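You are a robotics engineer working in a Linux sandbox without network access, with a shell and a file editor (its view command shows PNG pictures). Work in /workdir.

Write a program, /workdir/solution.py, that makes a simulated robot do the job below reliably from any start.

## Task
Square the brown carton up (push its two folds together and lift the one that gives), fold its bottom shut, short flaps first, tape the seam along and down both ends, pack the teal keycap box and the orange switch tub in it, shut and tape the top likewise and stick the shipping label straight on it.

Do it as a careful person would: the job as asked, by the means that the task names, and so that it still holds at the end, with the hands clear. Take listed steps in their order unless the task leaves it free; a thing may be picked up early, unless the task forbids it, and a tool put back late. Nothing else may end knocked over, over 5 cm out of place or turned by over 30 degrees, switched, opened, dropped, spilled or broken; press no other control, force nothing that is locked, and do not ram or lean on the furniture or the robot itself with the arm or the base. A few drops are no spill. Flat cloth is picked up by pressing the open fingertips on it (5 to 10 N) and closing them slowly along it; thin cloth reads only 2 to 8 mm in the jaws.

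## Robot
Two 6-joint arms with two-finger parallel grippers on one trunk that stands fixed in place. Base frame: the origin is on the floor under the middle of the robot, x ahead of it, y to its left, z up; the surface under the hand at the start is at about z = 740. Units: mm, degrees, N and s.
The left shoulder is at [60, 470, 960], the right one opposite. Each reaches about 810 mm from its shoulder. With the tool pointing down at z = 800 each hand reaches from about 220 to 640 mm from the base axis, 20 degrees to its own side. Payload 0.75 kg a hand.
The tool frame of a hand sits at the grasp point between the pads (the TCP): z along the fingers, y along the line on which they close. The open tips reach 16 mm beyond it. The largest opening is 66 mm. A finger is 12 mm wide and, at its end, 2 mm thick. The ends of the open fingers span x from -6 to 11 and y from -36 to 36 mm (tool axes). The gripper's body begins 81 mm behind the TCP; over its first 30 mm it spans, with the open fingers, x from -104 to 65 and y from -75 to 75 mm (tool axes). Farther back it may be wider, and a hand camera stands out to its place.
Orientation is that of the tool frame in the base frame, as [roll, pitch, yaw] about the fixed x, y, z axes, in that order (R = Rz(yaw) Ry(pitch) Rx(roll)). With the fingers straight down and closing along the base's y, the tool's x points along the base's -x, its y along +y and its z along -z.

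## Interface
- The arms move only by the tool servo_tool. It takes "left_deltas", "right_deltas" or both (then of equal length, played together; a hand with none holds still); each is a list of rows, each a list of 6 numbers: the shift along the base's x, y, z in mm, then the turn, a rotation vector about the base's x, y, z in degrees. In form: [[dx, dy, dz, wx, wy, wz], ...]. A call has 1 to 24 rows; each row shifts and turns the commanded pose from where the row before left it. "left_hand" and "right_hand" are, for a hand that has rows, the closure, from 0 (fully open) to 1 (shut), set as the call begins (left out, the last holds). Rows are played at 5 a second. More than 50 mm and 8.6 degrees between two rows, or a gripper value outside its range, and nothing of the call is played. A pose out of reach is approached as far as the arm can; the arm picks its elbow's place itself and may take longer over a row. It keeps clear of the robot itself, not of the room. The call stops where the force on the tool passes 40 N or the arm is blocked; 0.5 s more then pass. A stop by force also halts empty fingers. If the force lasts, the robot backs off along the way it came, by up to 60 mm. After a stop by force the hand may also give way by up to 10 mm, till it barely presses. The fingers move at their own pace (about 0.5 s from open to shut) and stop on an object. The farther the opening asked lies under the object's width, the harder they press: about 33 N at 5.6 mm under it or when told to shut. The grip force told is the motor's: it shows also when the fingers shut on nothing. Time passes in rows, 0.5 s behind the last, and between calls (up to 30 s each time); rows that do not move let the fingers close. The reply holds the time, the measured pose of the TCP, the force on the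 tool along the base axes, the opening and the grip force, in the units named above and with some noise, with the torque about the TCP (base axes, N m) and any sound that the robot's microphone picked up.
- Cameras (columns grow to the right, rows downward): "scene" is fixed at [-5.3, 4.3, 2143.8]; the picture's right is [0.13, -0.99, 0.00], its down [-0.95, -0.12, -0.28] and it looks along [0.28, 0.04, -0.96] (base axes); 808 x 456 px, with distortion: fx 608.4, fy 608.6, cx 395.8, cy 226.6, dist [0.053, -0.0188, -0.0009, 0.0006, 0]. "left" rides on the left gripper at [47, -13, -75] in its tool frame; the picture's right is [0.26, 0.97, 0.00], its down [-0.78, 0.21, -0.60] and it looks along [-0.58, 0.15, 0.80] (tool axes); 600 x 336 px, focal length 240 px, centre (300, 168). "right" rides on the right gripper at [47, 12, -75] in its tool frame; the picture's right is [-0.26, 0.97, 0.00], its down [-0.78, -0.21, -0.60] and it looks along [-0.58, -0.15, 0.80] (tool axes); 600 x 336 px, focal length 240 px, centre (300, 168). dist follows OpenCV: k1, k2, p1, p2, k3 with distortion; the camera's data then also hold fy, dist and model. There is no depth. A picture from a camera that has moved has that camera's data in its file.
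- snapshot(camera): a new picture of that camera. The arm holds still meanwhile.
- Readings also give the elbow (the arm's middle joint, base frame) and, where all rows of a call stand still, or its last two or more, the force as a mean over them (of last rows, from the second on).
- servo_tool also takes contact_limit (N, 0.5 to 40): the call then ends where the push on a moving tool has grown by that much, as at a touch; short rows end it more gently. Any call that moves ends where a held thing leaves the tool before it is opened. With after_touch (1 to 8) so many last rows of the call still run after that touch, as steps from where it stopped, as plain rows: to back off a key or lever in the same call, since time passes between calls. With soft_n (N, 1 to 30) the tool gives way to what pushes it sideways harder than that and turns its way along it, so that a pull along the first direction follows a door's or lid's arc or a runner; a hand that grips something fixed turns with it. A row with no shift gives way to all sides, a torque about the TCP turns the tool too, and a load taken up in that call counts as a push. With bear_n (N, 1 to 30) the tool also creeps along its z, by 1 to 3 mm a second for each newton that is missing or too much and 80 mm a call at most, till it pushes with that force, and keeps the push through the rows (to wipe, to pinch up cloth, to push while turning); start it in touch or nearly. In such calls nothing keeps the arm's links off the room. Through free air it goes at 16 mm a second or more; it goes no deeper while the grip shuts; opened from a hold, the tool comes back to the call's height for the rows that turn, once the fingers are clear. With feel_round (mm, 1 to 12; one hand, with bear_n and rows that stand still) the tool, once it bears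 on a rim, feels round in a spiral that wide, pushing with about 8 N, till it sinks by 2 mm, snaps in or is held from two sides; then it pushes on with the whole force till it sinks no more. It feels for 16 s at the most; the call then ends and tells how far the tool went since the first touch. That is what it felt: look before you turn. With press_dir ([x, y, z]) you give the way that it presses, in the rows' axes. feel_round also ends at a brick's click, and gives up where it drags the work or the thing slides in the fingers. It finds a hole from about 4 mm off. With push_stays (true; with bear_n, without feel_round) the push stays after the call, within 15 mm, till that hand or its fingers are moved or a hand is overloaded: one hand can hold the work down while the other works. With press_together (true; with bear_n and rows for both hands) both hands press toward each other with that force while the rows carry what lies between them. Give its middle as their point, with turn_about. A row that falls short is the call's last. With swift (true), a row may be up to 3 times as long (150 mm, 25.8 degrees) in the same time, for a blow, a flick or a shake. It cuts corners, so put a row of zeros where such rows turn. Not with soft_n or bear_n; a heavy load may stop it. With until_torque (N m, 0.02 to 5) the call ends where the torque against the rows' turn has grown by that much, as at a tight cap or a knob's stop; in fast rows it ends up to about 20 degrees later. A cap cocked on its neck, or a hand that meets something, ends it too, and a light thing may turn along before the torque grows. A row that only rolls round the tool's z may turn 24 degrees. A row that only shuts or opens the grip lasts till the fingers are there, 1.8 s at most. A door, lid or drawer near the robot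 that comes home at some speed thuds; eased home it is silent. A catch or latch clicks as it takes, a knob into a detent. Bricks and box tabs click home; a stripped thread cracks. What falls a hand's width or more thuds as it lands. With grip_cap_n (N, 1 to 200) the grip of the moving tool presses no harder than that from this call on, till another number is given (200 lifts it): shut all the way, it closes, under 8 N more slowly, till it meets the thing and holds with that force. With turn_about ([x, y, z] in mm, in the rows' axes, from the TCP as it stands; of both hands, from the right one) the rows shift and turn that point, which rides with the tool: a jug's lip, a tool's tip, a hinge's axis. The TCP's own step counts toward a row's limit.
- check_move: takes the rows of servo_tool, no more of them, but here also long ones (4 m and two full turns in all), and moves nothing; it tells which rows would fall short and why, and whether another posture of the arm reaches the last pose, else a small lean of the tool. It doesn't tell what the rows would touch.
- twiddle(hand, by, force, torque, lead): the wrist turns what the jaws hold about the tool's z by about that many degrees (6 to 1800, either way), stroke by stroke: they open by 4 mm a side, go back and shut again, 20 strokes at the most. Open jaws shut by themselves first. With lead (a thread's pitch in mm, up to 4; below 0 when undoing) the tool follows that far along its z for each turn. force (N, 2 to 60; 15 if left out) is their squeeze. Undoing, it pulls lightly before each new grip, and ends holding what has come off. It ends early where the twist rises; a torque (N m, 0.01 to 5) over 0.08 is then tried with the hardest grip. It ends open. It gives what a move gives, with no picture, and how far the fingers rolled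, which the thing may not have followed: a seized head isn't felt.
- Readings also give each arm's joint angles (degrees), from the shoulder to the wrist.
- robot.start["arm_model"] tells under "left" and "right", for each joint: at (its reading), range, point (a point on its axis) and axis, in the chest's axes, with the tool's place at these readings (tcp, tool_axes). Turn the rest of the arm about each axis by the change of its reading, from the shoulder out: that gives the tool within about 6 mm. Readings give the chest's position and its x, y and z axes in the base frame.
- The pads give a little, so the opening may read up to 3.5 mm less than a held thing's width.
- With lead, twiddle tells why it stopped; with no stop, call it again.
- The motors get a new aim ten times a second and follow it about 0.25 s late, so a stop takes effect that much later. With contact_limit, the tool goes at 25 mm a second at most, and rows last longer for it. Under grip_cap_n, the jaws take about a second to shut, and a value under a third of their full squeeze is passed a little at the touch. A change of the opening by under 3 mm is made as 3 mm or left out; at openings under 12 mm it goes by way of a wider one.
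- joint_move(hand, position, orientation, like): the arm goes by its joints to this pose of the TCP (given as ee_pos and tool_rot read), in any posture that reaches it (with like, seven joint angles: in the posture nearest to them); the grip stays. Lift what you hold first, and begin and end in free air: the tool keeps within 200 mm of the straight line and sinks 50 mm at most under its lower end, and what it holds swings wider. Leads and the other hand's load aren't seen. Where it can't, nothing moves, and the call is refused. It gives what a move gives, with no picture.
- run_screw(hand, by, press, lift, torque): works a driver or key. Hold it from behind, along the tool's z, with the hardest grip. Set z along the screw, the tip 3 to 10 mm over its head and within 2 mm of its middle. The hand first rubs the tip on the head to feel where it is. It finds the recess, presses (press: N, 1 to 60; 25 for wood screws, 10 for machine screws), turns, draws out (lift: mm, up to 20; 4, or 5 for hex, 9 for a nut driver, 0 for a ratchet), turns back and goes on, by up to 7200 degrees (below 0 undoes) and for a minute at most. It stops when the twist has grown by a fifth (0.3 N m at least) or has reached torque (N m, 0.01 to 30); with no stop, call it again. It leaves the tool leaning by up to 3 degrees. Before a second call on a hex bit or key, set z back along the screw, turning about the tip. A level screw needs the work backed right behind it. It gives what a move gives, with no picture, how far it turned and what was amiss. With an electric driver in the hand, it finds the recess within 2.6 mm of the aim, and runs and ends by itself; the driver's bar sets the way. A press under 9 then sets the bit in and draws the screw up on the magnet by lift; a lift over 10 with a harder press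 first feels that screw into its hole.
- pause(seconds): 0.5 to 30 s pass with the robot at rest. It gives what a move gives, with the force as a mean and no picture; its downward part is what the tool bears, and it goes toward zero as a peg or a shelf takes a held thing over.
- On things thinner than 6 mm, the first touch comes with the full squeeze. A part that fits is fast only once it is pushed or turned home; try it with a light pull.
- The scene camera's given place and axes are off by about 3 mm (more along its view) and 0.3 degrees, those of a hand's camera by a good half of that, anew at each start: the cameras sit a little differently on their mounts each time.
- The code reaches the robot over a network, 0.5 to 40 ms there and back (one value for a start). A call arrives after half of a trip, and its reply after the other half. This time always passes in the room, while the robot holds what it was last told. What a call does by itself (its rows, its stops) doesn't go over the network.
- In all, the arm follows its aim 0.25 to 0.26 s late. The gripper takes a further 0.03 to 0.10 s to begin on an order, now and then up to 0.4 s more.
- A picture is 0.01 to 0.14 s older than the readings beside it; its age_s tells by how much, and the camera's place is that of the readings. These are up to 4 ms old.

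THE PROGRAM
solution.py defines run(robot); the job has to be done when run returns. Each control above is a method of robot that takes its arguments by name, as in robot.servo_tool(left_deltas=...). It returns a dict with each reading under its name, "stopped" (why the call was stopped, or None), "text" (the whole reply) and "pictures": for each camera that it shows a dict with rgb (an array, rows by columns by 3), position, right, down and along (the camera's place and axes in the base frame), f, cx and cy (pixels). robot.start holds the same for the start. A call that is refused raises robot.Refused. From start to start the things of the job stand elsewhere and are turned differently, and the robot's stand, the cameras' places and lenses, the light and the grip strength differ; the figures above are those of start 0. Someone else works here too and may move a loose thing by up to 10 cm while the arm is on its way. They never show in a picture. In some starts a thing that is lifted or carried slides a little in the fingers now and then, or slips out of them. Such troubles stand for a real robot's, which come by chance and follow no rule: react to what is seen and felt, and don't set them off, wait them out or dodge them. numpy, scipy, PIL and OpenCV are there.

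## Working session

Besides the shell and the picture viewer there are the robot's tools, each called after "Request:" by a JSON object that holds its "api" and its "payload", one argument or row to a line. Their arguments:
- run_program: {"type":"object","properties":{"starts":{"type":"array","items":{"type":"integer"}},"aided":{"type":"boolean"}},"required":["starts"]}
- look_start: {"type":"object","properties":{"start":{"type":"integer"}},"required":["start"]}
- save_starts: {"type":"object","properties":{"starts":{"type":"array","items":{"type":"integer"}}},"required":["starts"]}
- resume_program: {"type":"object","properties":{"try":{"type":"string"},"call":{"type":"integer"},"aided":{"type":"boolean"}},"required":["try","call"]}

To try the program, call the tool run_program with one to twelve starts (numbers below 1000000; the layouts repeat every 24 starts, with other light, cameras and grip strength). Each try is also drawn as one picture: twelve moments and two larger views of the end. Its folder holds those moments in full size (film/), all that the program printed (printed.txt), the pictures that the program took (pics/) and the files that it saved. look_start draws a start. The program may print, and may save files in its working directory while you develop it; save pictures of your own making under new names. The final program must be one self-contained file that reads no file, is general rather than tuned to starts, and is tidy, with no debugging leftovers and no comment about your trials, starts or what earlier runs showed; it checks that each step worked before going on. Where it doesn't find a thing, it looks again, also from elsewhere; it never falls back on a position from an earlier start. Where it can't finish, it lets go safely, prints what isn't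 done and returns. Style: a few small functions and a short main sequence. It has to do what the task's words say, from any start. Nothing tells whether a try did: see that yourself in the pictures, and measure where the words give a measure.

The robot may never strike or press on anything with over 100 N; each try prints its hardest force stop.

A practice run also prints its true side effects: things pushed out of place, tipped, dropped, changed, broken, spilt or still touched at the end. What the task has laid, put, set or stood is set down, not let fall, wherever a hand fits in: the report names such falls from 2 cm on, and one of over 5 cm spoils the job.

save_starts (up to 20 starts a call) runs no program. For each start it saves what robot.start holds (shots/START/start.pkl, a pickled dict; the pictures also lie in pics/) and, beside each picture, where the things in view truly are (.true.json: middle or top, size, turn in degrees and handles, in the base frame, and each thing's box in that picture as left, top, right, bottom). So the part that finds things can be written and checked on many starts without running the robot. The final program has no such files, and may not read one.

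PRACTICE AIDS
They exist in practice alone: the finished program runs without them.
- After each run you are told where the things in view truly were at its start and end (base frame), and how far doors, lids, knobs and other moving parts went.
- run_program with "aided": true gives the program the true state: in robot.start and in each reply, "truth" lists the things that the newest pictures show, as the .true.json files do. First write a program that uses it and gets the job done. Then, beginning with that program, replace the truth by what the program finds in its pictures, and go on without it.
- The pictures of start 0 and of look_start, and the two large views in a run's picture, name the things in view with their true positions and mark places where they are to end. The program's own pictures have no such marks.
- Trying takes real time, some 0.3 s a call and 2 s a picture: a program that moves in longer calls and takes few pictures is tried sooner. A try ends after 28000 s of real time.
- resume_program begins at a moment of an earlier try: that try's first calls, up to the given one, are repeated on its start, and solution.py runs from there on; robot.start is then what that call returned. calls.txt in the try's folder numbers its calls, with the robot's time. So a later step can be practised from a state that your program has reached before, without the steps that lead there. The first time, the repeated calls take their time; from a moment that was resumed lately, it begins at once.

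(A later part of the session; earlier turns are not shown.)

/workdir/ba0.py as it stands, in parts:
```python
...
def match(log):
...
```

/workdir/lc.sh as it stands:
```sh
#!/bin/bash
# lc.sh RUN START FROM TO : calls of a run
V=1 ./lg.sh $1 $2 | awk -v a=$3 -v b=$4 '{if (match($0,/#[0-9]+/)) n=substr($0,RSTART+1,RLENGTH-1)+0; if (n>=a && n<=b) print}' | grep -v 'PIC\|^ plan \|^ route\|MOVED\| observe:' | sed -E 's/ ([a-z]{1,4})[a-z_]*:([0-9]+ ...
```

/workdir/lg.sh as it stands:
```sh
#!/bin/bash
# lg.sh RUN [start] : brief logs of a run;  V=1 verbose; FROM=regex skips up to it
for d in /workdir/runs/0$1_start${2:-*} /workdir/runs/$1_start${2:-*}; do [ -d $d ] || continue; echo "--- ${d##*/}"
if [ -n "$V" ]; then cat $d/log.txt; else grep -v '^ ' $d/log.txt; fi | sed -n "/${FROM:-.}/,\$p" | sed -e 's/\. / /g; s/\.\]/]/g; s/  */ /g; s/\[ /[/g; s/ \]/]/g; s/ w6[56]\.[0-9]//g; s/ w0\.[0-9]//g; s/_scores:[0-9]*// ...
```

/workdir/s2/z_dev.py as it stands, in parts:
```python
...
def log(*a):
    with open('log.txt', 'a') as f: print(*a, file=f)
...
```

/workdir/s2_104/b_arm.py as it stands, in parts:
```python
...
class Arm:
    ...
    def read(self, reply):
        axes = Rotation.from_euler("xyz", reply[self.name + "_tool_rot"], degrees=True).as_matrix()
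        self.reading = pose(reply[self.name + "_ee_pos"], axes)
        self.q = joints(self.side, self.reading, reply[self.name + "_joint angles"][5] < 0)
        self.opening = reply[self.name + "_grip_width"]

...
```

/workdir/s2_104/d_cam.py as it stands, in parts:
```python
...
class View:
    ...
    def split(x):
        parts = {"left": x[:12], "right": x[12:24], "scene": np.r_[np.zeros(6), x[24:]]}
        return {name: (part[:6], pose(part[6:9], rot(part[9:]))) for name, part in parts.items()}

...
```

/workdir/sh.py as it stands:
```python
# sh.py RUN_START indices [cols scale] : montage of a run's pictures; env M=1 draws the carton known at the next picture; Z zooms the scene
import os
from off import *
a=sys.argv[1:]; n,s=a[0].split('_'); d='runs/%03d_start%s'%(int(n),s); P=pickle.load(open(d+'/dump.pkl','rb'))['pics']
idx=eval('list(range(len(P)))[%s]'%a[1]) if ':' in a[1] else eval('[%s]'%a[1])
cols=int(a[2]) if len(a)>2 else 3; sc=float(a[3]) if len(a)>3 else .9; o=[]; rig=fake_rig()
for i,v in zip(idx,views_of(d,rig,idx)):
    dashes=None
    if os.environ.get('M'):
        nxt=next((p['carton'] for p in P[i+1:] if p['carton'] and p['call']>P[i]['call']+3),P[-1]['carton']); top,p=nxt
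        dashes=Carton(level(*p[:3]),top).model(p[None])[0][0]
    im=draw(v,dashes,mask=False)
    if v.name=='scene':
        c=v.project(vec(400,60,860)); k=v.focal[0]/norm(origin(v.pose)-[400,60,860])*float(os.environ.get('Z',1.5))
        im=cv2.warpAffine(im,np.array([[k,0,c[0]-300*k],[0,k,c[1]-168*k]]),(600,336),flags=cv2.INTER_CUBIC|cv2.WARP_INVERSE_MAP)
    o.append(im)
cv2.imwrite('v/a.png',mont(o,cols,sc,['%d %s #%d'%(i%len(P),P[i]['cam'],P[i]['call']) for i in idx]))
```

```bash
cd /workdir; ./lg.sh 105 50 | grep -v "find \(upended\|overturned\)\|can rise" | sed -n '7,$p' | cut -c1-150; grep -h "^still" runs/105_*/log.txt | sort | uniq -c | sort -k3,3 -k1,1nr | awk '{printf "%s; ", $0}' | tr -s ' '
```

```text
find label m0.87 q0.54 [601 -110] 0 err [-2.1 -5.9] -0.7 gauge [-0.7 0.9 -0.7] res [0.8 0.5 1.3 1.5 0.2]
== survey call 69 t 115 cpu 28 grip 0.2 MB 307
find switch tub m0.73 q0.39 [354 73] 153 err [0.2 0.8] 0.0
find switch tub m0.75 q0.23 [354 72] -3 err [-0.6 0.8] 0.0
still switch tub 1.0
find keycap box m0.73 q0.31 [480 30] -98 err [-0.5 0.3] 0.1
find keycap box m0.64 q0.15 [481 42] -97 err [-12.1 0.2] 0.9
still keycap box 12.0
TOPPLED [([506.0, 30.0, 756.0], 0), ([347.0, 58.0, 767.0], 89)]
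find keycap box m0.89 q0.28 [506 26] -102 err [-1.2 0.3] -1.4
find toppled keycap box m0.66 q0.20 [694 -531] -56
find keycap box m0.89 q0.31 [506 26] -102 err [-1.2 0.3] -1.4
find toppled keycap box m0.66 q0.23 [693 -531] 122
find switch tub m0.58 q0.26 [324 15] -5 err [2.7 45.2] 0.0
find toppled switch tub m0.84 q0.29 [349 57] -113
find switch tub m0.56 q0.24 [323 14] -9 err [3.3 46.1] 0.0
find toppled switch tub m0.82 q0.30 [349 58] -111
find switch tub m0.54 q0.28 [326 13] 160 err [1 46.2] 0.0
find toppled switch tub m0.81 q0.31 [348 57] -110
find keycap box m0.64 q0.26 [505 23] -100 err [1.4 0.4] 0.1
find keycap box m0.50 q0.21 [507 24] -101 err [-0.1 1.6] -0.6
still keycap box 2.0
find toppled switch tub m0.53 q0.13 [359 64] -122
find toppled switch tub m0.71 q0.35 [349 58] -111
find toppled switch tub m0.59 q0.13 [357 65] -121
find toppled switch tub m0.68 q0.35 [349 58] -111
find toppled switch tub m0.56 q0.15 [361 63] -125
find toppled switch tub m0.51 q0.23 [348 57] -110
find toppled switch tub m0.52 q0.13 [331 22] 55
find toppled switch tub m0.74 q0.35 [349 58] -111
TROUBLE clear_table the toppled switch tub does not stay in one place #234 [('set_aside', 1320), ('carry', 1274)]
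find switch tub m0.58 q0.25 [324 14] -6 err [2.8 45.7] 0.0
find toppled switch tub m0.84 q0.29 [349 58] -111
find switch tub m0.56 q0.24 [324 12] -6 err [1.6 48.2] 0.0
find toppled switch tub m0.82 q0.30 [349 58] -111
find toppled switch tub m0.49 q0.15 [332 21] 60
find toppled switch tub m0.59 q0.19 [351 66] -112
find toppled switch tub m0.35 q0.05 [269 -68] -60
find toppled switch tub m0.76 q0.35 [349 58] -111
find toppled switch tub m0.66 q0.18 [352 66] -110
== clear_table call 306 t 410 cpu 55 grip 33.5 MB 307
find flat carton m0.90 q0.28 [517 268] -174 err [4.1 -2.3] -0.0
site squaring [399 70] -100 [15, 18, 19, 19, 11, 11] score 9 here -1026
slide clearance 40.0 14 19 [519 265 -174] [474 190 -141] [399 115 -100]
find flat carton m0.92 q0.32 [400 83] -99 err [-1.1 -1.2] -0.1
site squaring [399 70] -100 [15, 18, 19, 19, 11, 11] score 9 here -1000
slide clearance 55.0 2 1 [399 85 -99]
find flat carton m0.92 q0.33 [400 68] -99 err [-1.8 -1.9] -0.5
site squaring [399 70] -100 [15, 18, 19, 19, 11, 11] score 9 here 8
fold miss [2 1.8] span 373.8
fold miss [1.2 2.1] span 360.8
fold miss [1.6 2.1] span 359.7
gain 0.5
fold miss [2 2.1] span 375.9
fold miss [1.3 0.6] span 359.8
fold miss [2 0.6] span 359.3
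gain 9.2
carton #392 P103 q0.32 [417 146 -101 5 53 -1 -1 0] 
lying err [-1 -1 -1] 4.299999999999997
== square_up call 393 t 538 cpu 66 grip 33.5 MB 307
plan stand_up:1545 l 3
carton #408 P106 q0.28 [408 141 80 7 51 -1 -1 -1] 
== stand_up call 409 t 573 cpu 69 grip 33.5 MB 307
carton #430 P109 q0.32 [409 152 79 4 87 -2 58 -2] 
site folding [394 65] 26 [11] score 9 here -1025
carton #442 P112 q0.32 [395 70 27 4 87 -1 58 -1] 
site folding [394 65] 26 [11] score 9 here 6
carton #479 P115 q0.34 [391 69 22 4 88 51 86 46] 
== fold_flaps call 480 t 681 cpu 77 grip 33.5 MB 307
site taping [394 35] 44 [18, 17] score 9 here -1005
carton #491 P118 q0.32 [391 38 42 0 87 53 83 48] 
site taping [394 35] 44 [18, 17] score 9 here 9
find tape gun m0.69 q0.41 [484 485] 9 err [-0.6 0.8] -0.1
find tape gun m0.70 q0.43 [482 485] 9 err [-2.6 1.8] 0.1
find tape gun m0.41 q0.35 [481 485] 9 err [-2.9 1.7] 0.3
still tape gun 0.0
gun q0.47 [-0.3 7.3 -6.9 1 1.3 0.2] true [-1.4 -0.8 -4.8] roller err [-0.6 -7.7 2.4]
carton #533 P130 q0.26 [403 35 48 0 90 90 90 90] 
find tape gun m0.72 q0.40 [492 494] 13 err [-0.3 2.2] 0.9
TROUBLE tape_seam a move fell short: row 4 (row 4: the arm would meet the other arm #556 [('catch', 2095), ('press_wall', 2088)]
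carton #566 P135 q0.12 [441 -130 -14 2 90 84 84 49] 
carton #572 P138 q0.16 [256 12 89 4 88 61 81 45] 
TROUBLE tape_seam the carton is not to be seen as it should be #572 [('observe', 1078)]
carton #582 P141 q0.12 [439 -131 -17 1 84 82 79 50] 
carton #588 P144 q0.16 [256 51 89 -5 88 58 84 44] 
TROUBLE tape_seam the carton is not to be seen as it should be #588 [('observe', 1078)]
carton #598 P147 q0.13 [442 -132 -16 -2 80 83 83 51] 
carton #604 P150 q0.15 [256 8 89 5 88 60 81 44] 
TROUBLE tape_seam the carton is not to be seen as it should be #604 [('observe', 1078)]
carton #614 P153 q0.11 [442 -128 -15 2 86 83 80 49] 
carton #620 P156 q0.16 [256 11 89 5 87 59 81 43] 
TROUBLE tape_seam the carton is not to be seen as it should be #620 [('observe', 1078)]
TROUBLE run the carton is not to be seen as it should be #624 [('experiment', 2612), ('observe', 1078)]
 9 still keycap box 1.0; 7 still keycap box 2.0; 3 still keycap box 3.0; 2 still keycap box 15.0; 1 still keycap box 12.0; 1 still keycap box 18.0; 1 still keycap box 21.0; 1 still keycap box 51.0; 1 still keycap box 90.0; 18 still switch tub 1.0; 4 still switch tub 0.0; 1 still switch tub None; 28 still tape gun 1.0; 14 still tape gun 0.0; 1 still tape gun 3.0; 2 still toppled switch tub 51.0; 1 still toppled switch tub 1.0; 1 still toppled switch tub 7.0; 
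```

```bash
cd /workdir; ./lg.sh 105 48 | head -8 | cut -c1-150; W=190 ./lc.sh 105 50 525 546; python3 sh.py 105_48 92,93,94,19,20,76 3 0.8
```

```text
--- 105_start48
furniture 198.0 644.0 642.0
find flat carton m0.77 q0.21 [389 159] -68 err [-5.3 -2.6] 0.8
find keycap box m0.74 q0.26 [317 -240] -55 err [1.8 -0.3] -0.6
find switch tub m0.61 q0.46 [422 -79] -8 err [1.3 -2.9] 0.0
find tape gun m0.68 q0.29 [504 518] 159 err [63.2 -2.2] 142.5
find label m0.88 q0.55 [537 -125] -1 err [-3.2 2.3] 0.6 gauge [1.2 14.9 -1.5] res [9.6 6.7 2.3 48.4 2.1]
== survey call 69 t 117 cpu 30 grip 0.2 MB 319
 #525 hold2041 r[435 72 975] e[0 -1 -2] F[1 2 3] slip[-1 -1 -5] C339,98,-137 bbf=46 bw=90 fbf=50 lbf=87 lw=89 rbf=86 rw=89
 #526 hold2042 r[437 72 978] e[2 -1 1] F[-5 -10 -2] slip[-1 -1 -5] C339,98,-137 bbf=46 bw=90 fbf=50 lbf=87 lw=89 rbf=86 rw=89
 #527 hold2042 r[434 72 976] e[-1 0 -2] F[9 11 0] slip[-1 -1 -5] C339,98,-137 bbf=46 bw=90 fbf=50 lbf=87 lw=89 rbf=86 rw=89
 #528 hold2042 r[433 74 981] e[-2 1 3] F[-7 -9 -1] slip[-1 0 -5] C339,98,-137 bbf=46 bw=90 fbf=50 lbf=87 lw=89 rbf=86 rw=89
 #529 hold2043 r[438 75 948] e[0 3 9] F[-7 -8 3] slip[-1 -1 -5] C345,93,-133 bbf=67 bw=90 fbf=65 lbf=88 lw=89 rbf=88 rw=89
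 #530 hold2044 r[437 74 924] e[-1 2 2] F[3 4 19] w59.4 slip[-1 -1 -5] C346,91,-132 bbf=90 bw=90 fbf=90 lbf=90 lw=89 rbf=90 rw=89
carton #533 P130 q0.26 [403 35 48 0 90 90 90 90] 
 #534 tape2106 l[280 -121 1108] e[0 1 -5] F[-2 15 -10] w21.9 slip[-1 0 -5] C346,91,-132 bbf=90 bw=90 fbf=90 lbf=90 lw=89 rbf=90 rw=89
 roller (-140, 20, -4, 0, 0.0, '') [-137 3 16] -5 T[-139 -0 16]-5 w21.9
 #535 tape2107 l[286 -114 1043] e[0 0 -5] F[2 -16 -2] w21.9 slip[-1 -1 -5] C346,91,-132 bbf=90 bw=90 fbf=90 lbf=90 lw=89 rbf=90 rw=89
 roller (-130, -44, -4, 0, 0.0, '') [-128 3 -49] -5 T[-132 -2 -50]-4 w21.9
 #536 pres2088 l[307 -99 1046] e[9 2 -7] F[2 -14 -3] w21.9 slip[-1 -1 -5] C346,91,-132 bbf=90 bw=90 fbf=90 lbf=90 lw=89 rbf=90 rw=89
 #537 with1111 l[307 -99 1046] e[0 0 -70] F[2 -14 -3] w21.9 slip[-1 -1 -5] C346,91,-132 bbf=90 bw=90 fbf=90 lbf=90 lw=89 rbf=90 rw=89
 #538 with1110 r[437 77 932] e[-1 5 9] F[5 4 4] slip[-1 0 -5] C347,91,-131 bbf=83 bw=90 fbf=80 lbf=89 lw=89 rbf=89 rw=89
 #539 park677 r[275 -579 963] e[-2 -8 -43] F[4 -2 0] slip[-1 -1 -5] C447,-62,-166 bbf=47 bw=92 fbf=52 lbf=88 lw=87 rbf=88 rw=87
 #540 park677 r[272 -571 1000] e[-5 -1 -6] F[0 -1 -3] slip[-1 -1 -5] C447,-62,-166 bbf=47 bw=92 fbf=52 lbf=88 lw=87 rbf=88 rw=87
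 #541 lowe1955 l[484 458 1121] e[40 47 150] F[9 1 0] w21.9 slip[-13 -4 2] C413,-227,164 fbf=51
 #542 lowe1955 l[449 414 1005] e[5 3 33] F[2 0 -1] w21.9 slip[-13 -5 -1] C413,-227,164 fbf=51
 #543 lowe1955 l[444 411 971] e[0 0 0] F[1 0 0] w21.9 slip[-13 -4 0] C413,-227,164 fbf=51
 #544 lowe1956 l[466 416 910] e[16 -46 147] F[-8 0 -4] w21.9 slip[-13 -5 -1] C413,-227,164 fbf=51
 #545 lowe1956 l[487 441 899] e[37 -21 135] F[-8 0 -3] w21.9 slip[-6 -7 -2] C413,-227,164 fbf=51
 #546 lowe1956 l[503 479 882] e[52 17 118] F[7 0 -1] w21.9 slip[-7 -7 -2] C413,-227,164 fbf=51
```

View /workdir/v/a.png

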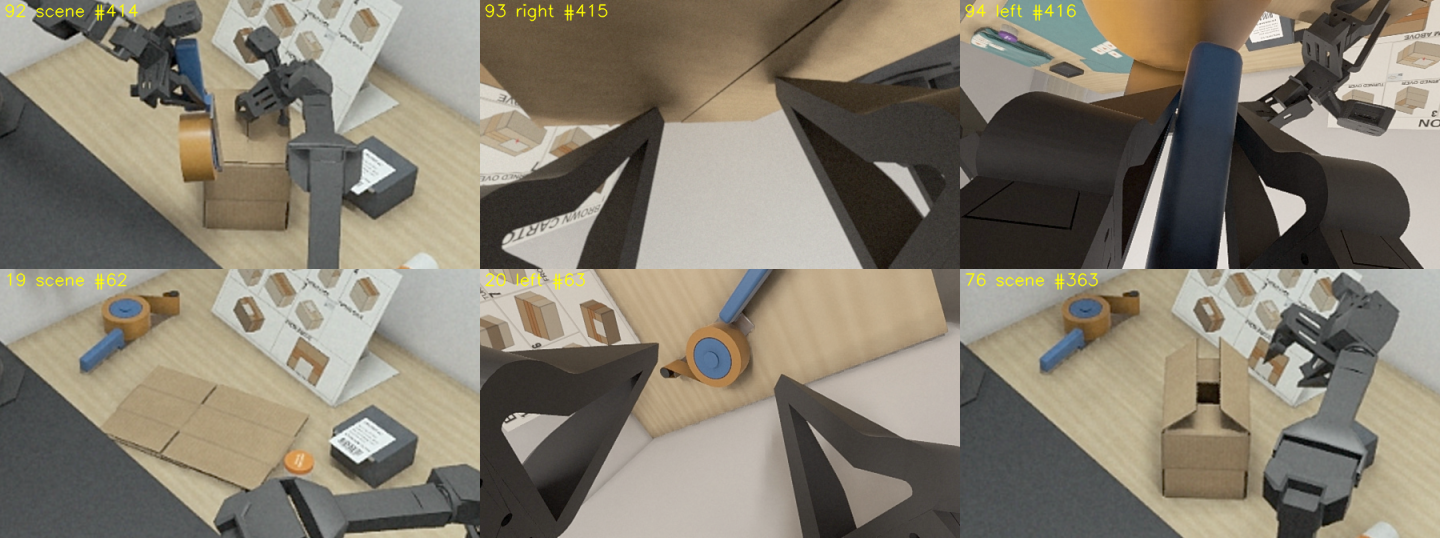

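```bash
cd /workdir; ./lg.sh 105 66 | sed -n '/site labelling/,$p' | head -12 | cut -c1-150; echo; ./lg.sh 105 59 | grep "tape gun\|TROUBLE\|==" | grep -v "upended\|overturned\|still" | cut -c1-110 | head -24; echo; ./lg.sh 105 57 | grep -B6 "TROUBLE" | grep -v "upended\|overturned\|still"| cut -c1-150;  ./lg.sh 105 54 | grep -B3 -A2 "TROUBLE" | cut -c1-150
```

```text
site labelling [386 155] 40 [5] score 0 here -999
carton #737 P133 q0.23 [388 156 41 0 90 90 90 90] true [387 154 41 -1 90 90 90 90]
site labelling [387.6 155.9] 41 [5] score 5 here 5
find label m0.82 q0.49 [595 54] -34 err [0.9 0.8] 0.1
carton #760 P138 q0.30 [388 154 42 0 90 90 90 90] 
label in hand [-1 0.2 4.9 -7.8 -0.3] 0.41
plan lay_label:2372 r -999
TROUBLE stick_label the right hand cannot get to where it is needed #764 [('stick_label', 2405), ('lay_label', 2372)]
carton #771 P142 q0.25 [388 154 42 0 90 90 90 90] 
plan lay_label:2369 r -999
TROUBLE stick_label the right hand cannot get to where it is needed #771 [('stick_label', 2405), ('lay_label', 2369)]
carton #778 P144 q0.25 [388 154 42 0 90 90 90 90] 

find tape gun m0.66 q0.36 [449 505] 10 err [5.1 -7.2] -0.1
== survey call 69 t 117 cpu 29 grip 0.2 MB 307
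== clear_table call 119 t 169 cpu 31 grip 32.4 MB 307
== square_up call 175 t 255 cpu 38 grip 32.4 MB 307
== stand_up call 192 t 292 cpu 41 grip 32.4 MB 307
== fold_flaps call 263 t 407 cpu 49 grip 32.5 MB 307
find tape gun m0.66 q0.24 [476 487] 66 err [24 -23.1] 56.2
find tape gun m0.65 q0.24 [476 486] 67 err [23.4 -24.4] 57.9
find tape gun m0.67 q0.37 [449 505] 11 err [0.5 -0.4] 1.2
find tape gun m0.65 q0.36 [450 507] 10 err [2.1 0.4] 0.6
find tape gun m0.40 q0.33 [451 507] 10 err [2.5 0.7] 0.2
find tape gun m0.66 q0.24 [477 489] 66 err [22 -23.1] 53.6
find tape gun m0.65 q0.24 [475 489] 64 err [19.9 -23] 51.6
find tape gun m0.67 q0.38 [451 507] 14 err [0.7 -0.3] 1.0
== tape_seam call 390 t 646 cpu 101 grip 32.7 MB 307
== turn_over call 419 t 726 cpu 124 grip 32.7 MB 307
== fill call 514 t 849 cpu 142 grip 32.7 MB 307
== fold_flaps call 583 t 954 cpu 154 grip 32.7 MB 307
find tape gun m0.66 q0.24 [479 488] 69 err [23.3 -24.8] 56.1
find tape gun m0.65 q0.24 [476 489] 66 err [21.3 -23.5] 53.1
find tape gun m0.67 q0.38 [451 507] 14 err [0.4 -0] 1.1
find tape gun m0.63 q0.36 [452 508] 13 err [2.3 1.1] 0.6
find tape gun m0.40 q0.34 [452 508] 13 err [2.4 0.8] 0.2
find tape gun m0.66 q0.30 [519 516] 154 err [67.8 -7] 140.9

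gun q0.46 [-1.9 5.1 -6.6 -0.1 -4.5 0.1] true [4.7 -1.6 -5.3] roller err [0.1 -5.6 1.6]
carton #313 P60 q0.28 [409 32 48 0 90 90 90 90] 
[76.2 48.8 11.2 -24.8 85.8 27.3]
find tape gun m0.76 q0.40 [489 489] 12 err [-0.9 0.4] -0.5
TROUBLE tape_seam the left arm does not reach [291 -123 1115] #331 [('run_tape', 2135), ('tape_near_end', 2106)]
--
inside switch tub [np.int64(7120), np.int64(1920)]
== fill call 572 t 924 cpu 135 grip 33.7 MB 306
carton #588 P116 q0.34 [402 48 25 -1 64 -43 55 -38] 
site folding [402 50] 26 [13] score 9 here 9
carton #604 P119 q0.35 [402 48 23 -2 64 -11 57 -8] 
site folding [402 50] 26 [13] score 9 here 8
TROUBLE fold_flaps a flap is stuck #635 [('crease_long_flaps', 1805), ('press_flat', 1788)]
site folding [356 50] 26 [15] score 9 here 9
carton #553 P105 q0.34 [356 54 24 -1 61 -13 56 -10] 
site folding [356 50] 26 [15] score 9 here 9
TROUBLE fold_flaps a flap is stuck #571 [('crease_long_flaps', 1801), ('press_flat', 1788)]
TROUBLE fold_flaps a move fell short: stopped in row 8 (right hand): the held thing left the tool #576 [('observe', 1073), ('views_of_carton', 1067)]
carton #587 P108 q0.35 [334 41 13 -3 90 -17 60 7] 
site folding [356 50] 26 [15] score 9 here -8
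```

```bash
cd /workdir; cat > t_h.py <<'E'
import glob,re,numpy as np
for f in sorted(glob.glob('runs/10[2-5]_*/log.txt')):
    L=open(f).read().split('\n'); out=[]; last=None; pend=False
    for l in L:
        if l.startswith('gun q'): pend=True
        m=re.match(r'carton #\d+ P\d+ q([\d.]+) \[(.*?)\]',l)
        if m:
            v=np.array(m.group(2).split(),float)
            if pend and last is not None: out.append('q%s %s>%s'%(m.group(1)[1:],last[:3].astype(int),(v-last)[:3].astype(int))); pend=False
            last=v
    if out: print(f[5:-8].replace('_start','/'),*[re.sub(r'\s+',' ',o).replace('[ ','[') for o in out])
E
python3 t_h.py | tail -34
```

```text
104/24 q.29 [392 38 47]>[3 -1 1] q.24 [368 40 48]>[0 -1 -1]
104/26 q.27 [397 38 43]>[4 -2 4] q.17 [396 37 43]>[4 -3 2]
104/27 q.31 [395 36 44]>[-2 -3 1] q.26 [393 38 44]>[-3 -2 1] q.23 [394 37 44]>[-4 0 1]
104/29 q.27 [365 38 47]>[1 1 2] q.22 [363 37 48]>[-1 -2 0]
104/37 q.25 [354 52 44]>[3 3 1] q.23 [377 82 43]>[4 2 -1]
104/41 q.28 [395 36 44]>[3 -1 2] q.22 [395 37 49]>[-3 -5 0]
104/42 q.26 [390 36 44]>[6 -1 3] q.24 [389 36 42]>[-4 -2 1]
104/43 q.26 [397 39 44]>[-1 -1 1] q.19 [397 39 45]>[0 2 0]
104/44 q.28 [387 39 43]>[-1 -2 2] q.23 [386 38 42]>[3 3 -1]
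104/45 q.28 [377 38 46]>[3 1 4] q.29 [379 36 47]>[0 -1 2] q.21 [365 38 46]>[-1 -1 0]
104/46 q.26 [390 36 43]>[4 -3 3] q.20 [388 34 43]>[1 -6 2]
105/48 q.13 [392 35 48]>[0 -3 -2] q.18 [389 16 48]>[9 -10 0] q.12 [391 35 48]>[3 -1 0] q.13 [392 20 49]>[-2 -1 0]
105/49 q.31 [367 37 47]>[1 0 1] q.24 [356 51 51]>[1 -6 4]
105/50 q.26 [391 38 42]>[12 -3 6]
105/52 q.28 [399 38 43]>[2 -2 0] q.27 [399 36 44]>[-3 0 0]
105/54 q.30 [367 38 47]>[2 -2 1] q.30 [366 39 47]>[0 -3 2]
105/55 q.24 [392 38 43]>[5 -3 4] q.20 [391 38 43]>[-2 -2 2]
105/56 q.28 [396 37 43]>[2 0 1] q.23 [393 37 44]>[-3 0 0]
105/57 q.28 [401 36 44]>[8 -4 4] q.29 [401 37 43]>[9 -1 4] q.27 [400 37 44]>[-2 -1 -1]
105/58 q.27 [390 37 43]>[6 -3 5] q.18 [389 38 46]>[-1 -3 -1]
105/59 q.30 [388 35 43]>[2 0 2] q.27 [386 34 43]>[-2 0 1]
105/60 q.29 [388 39 44]>[-1 -2 1] q.21 [386 37 42]>[2 1 2]
105/66 q.31 [397 38 44]>[1 -2 0] q.27 [396 36 43]>[1 0 2]
```

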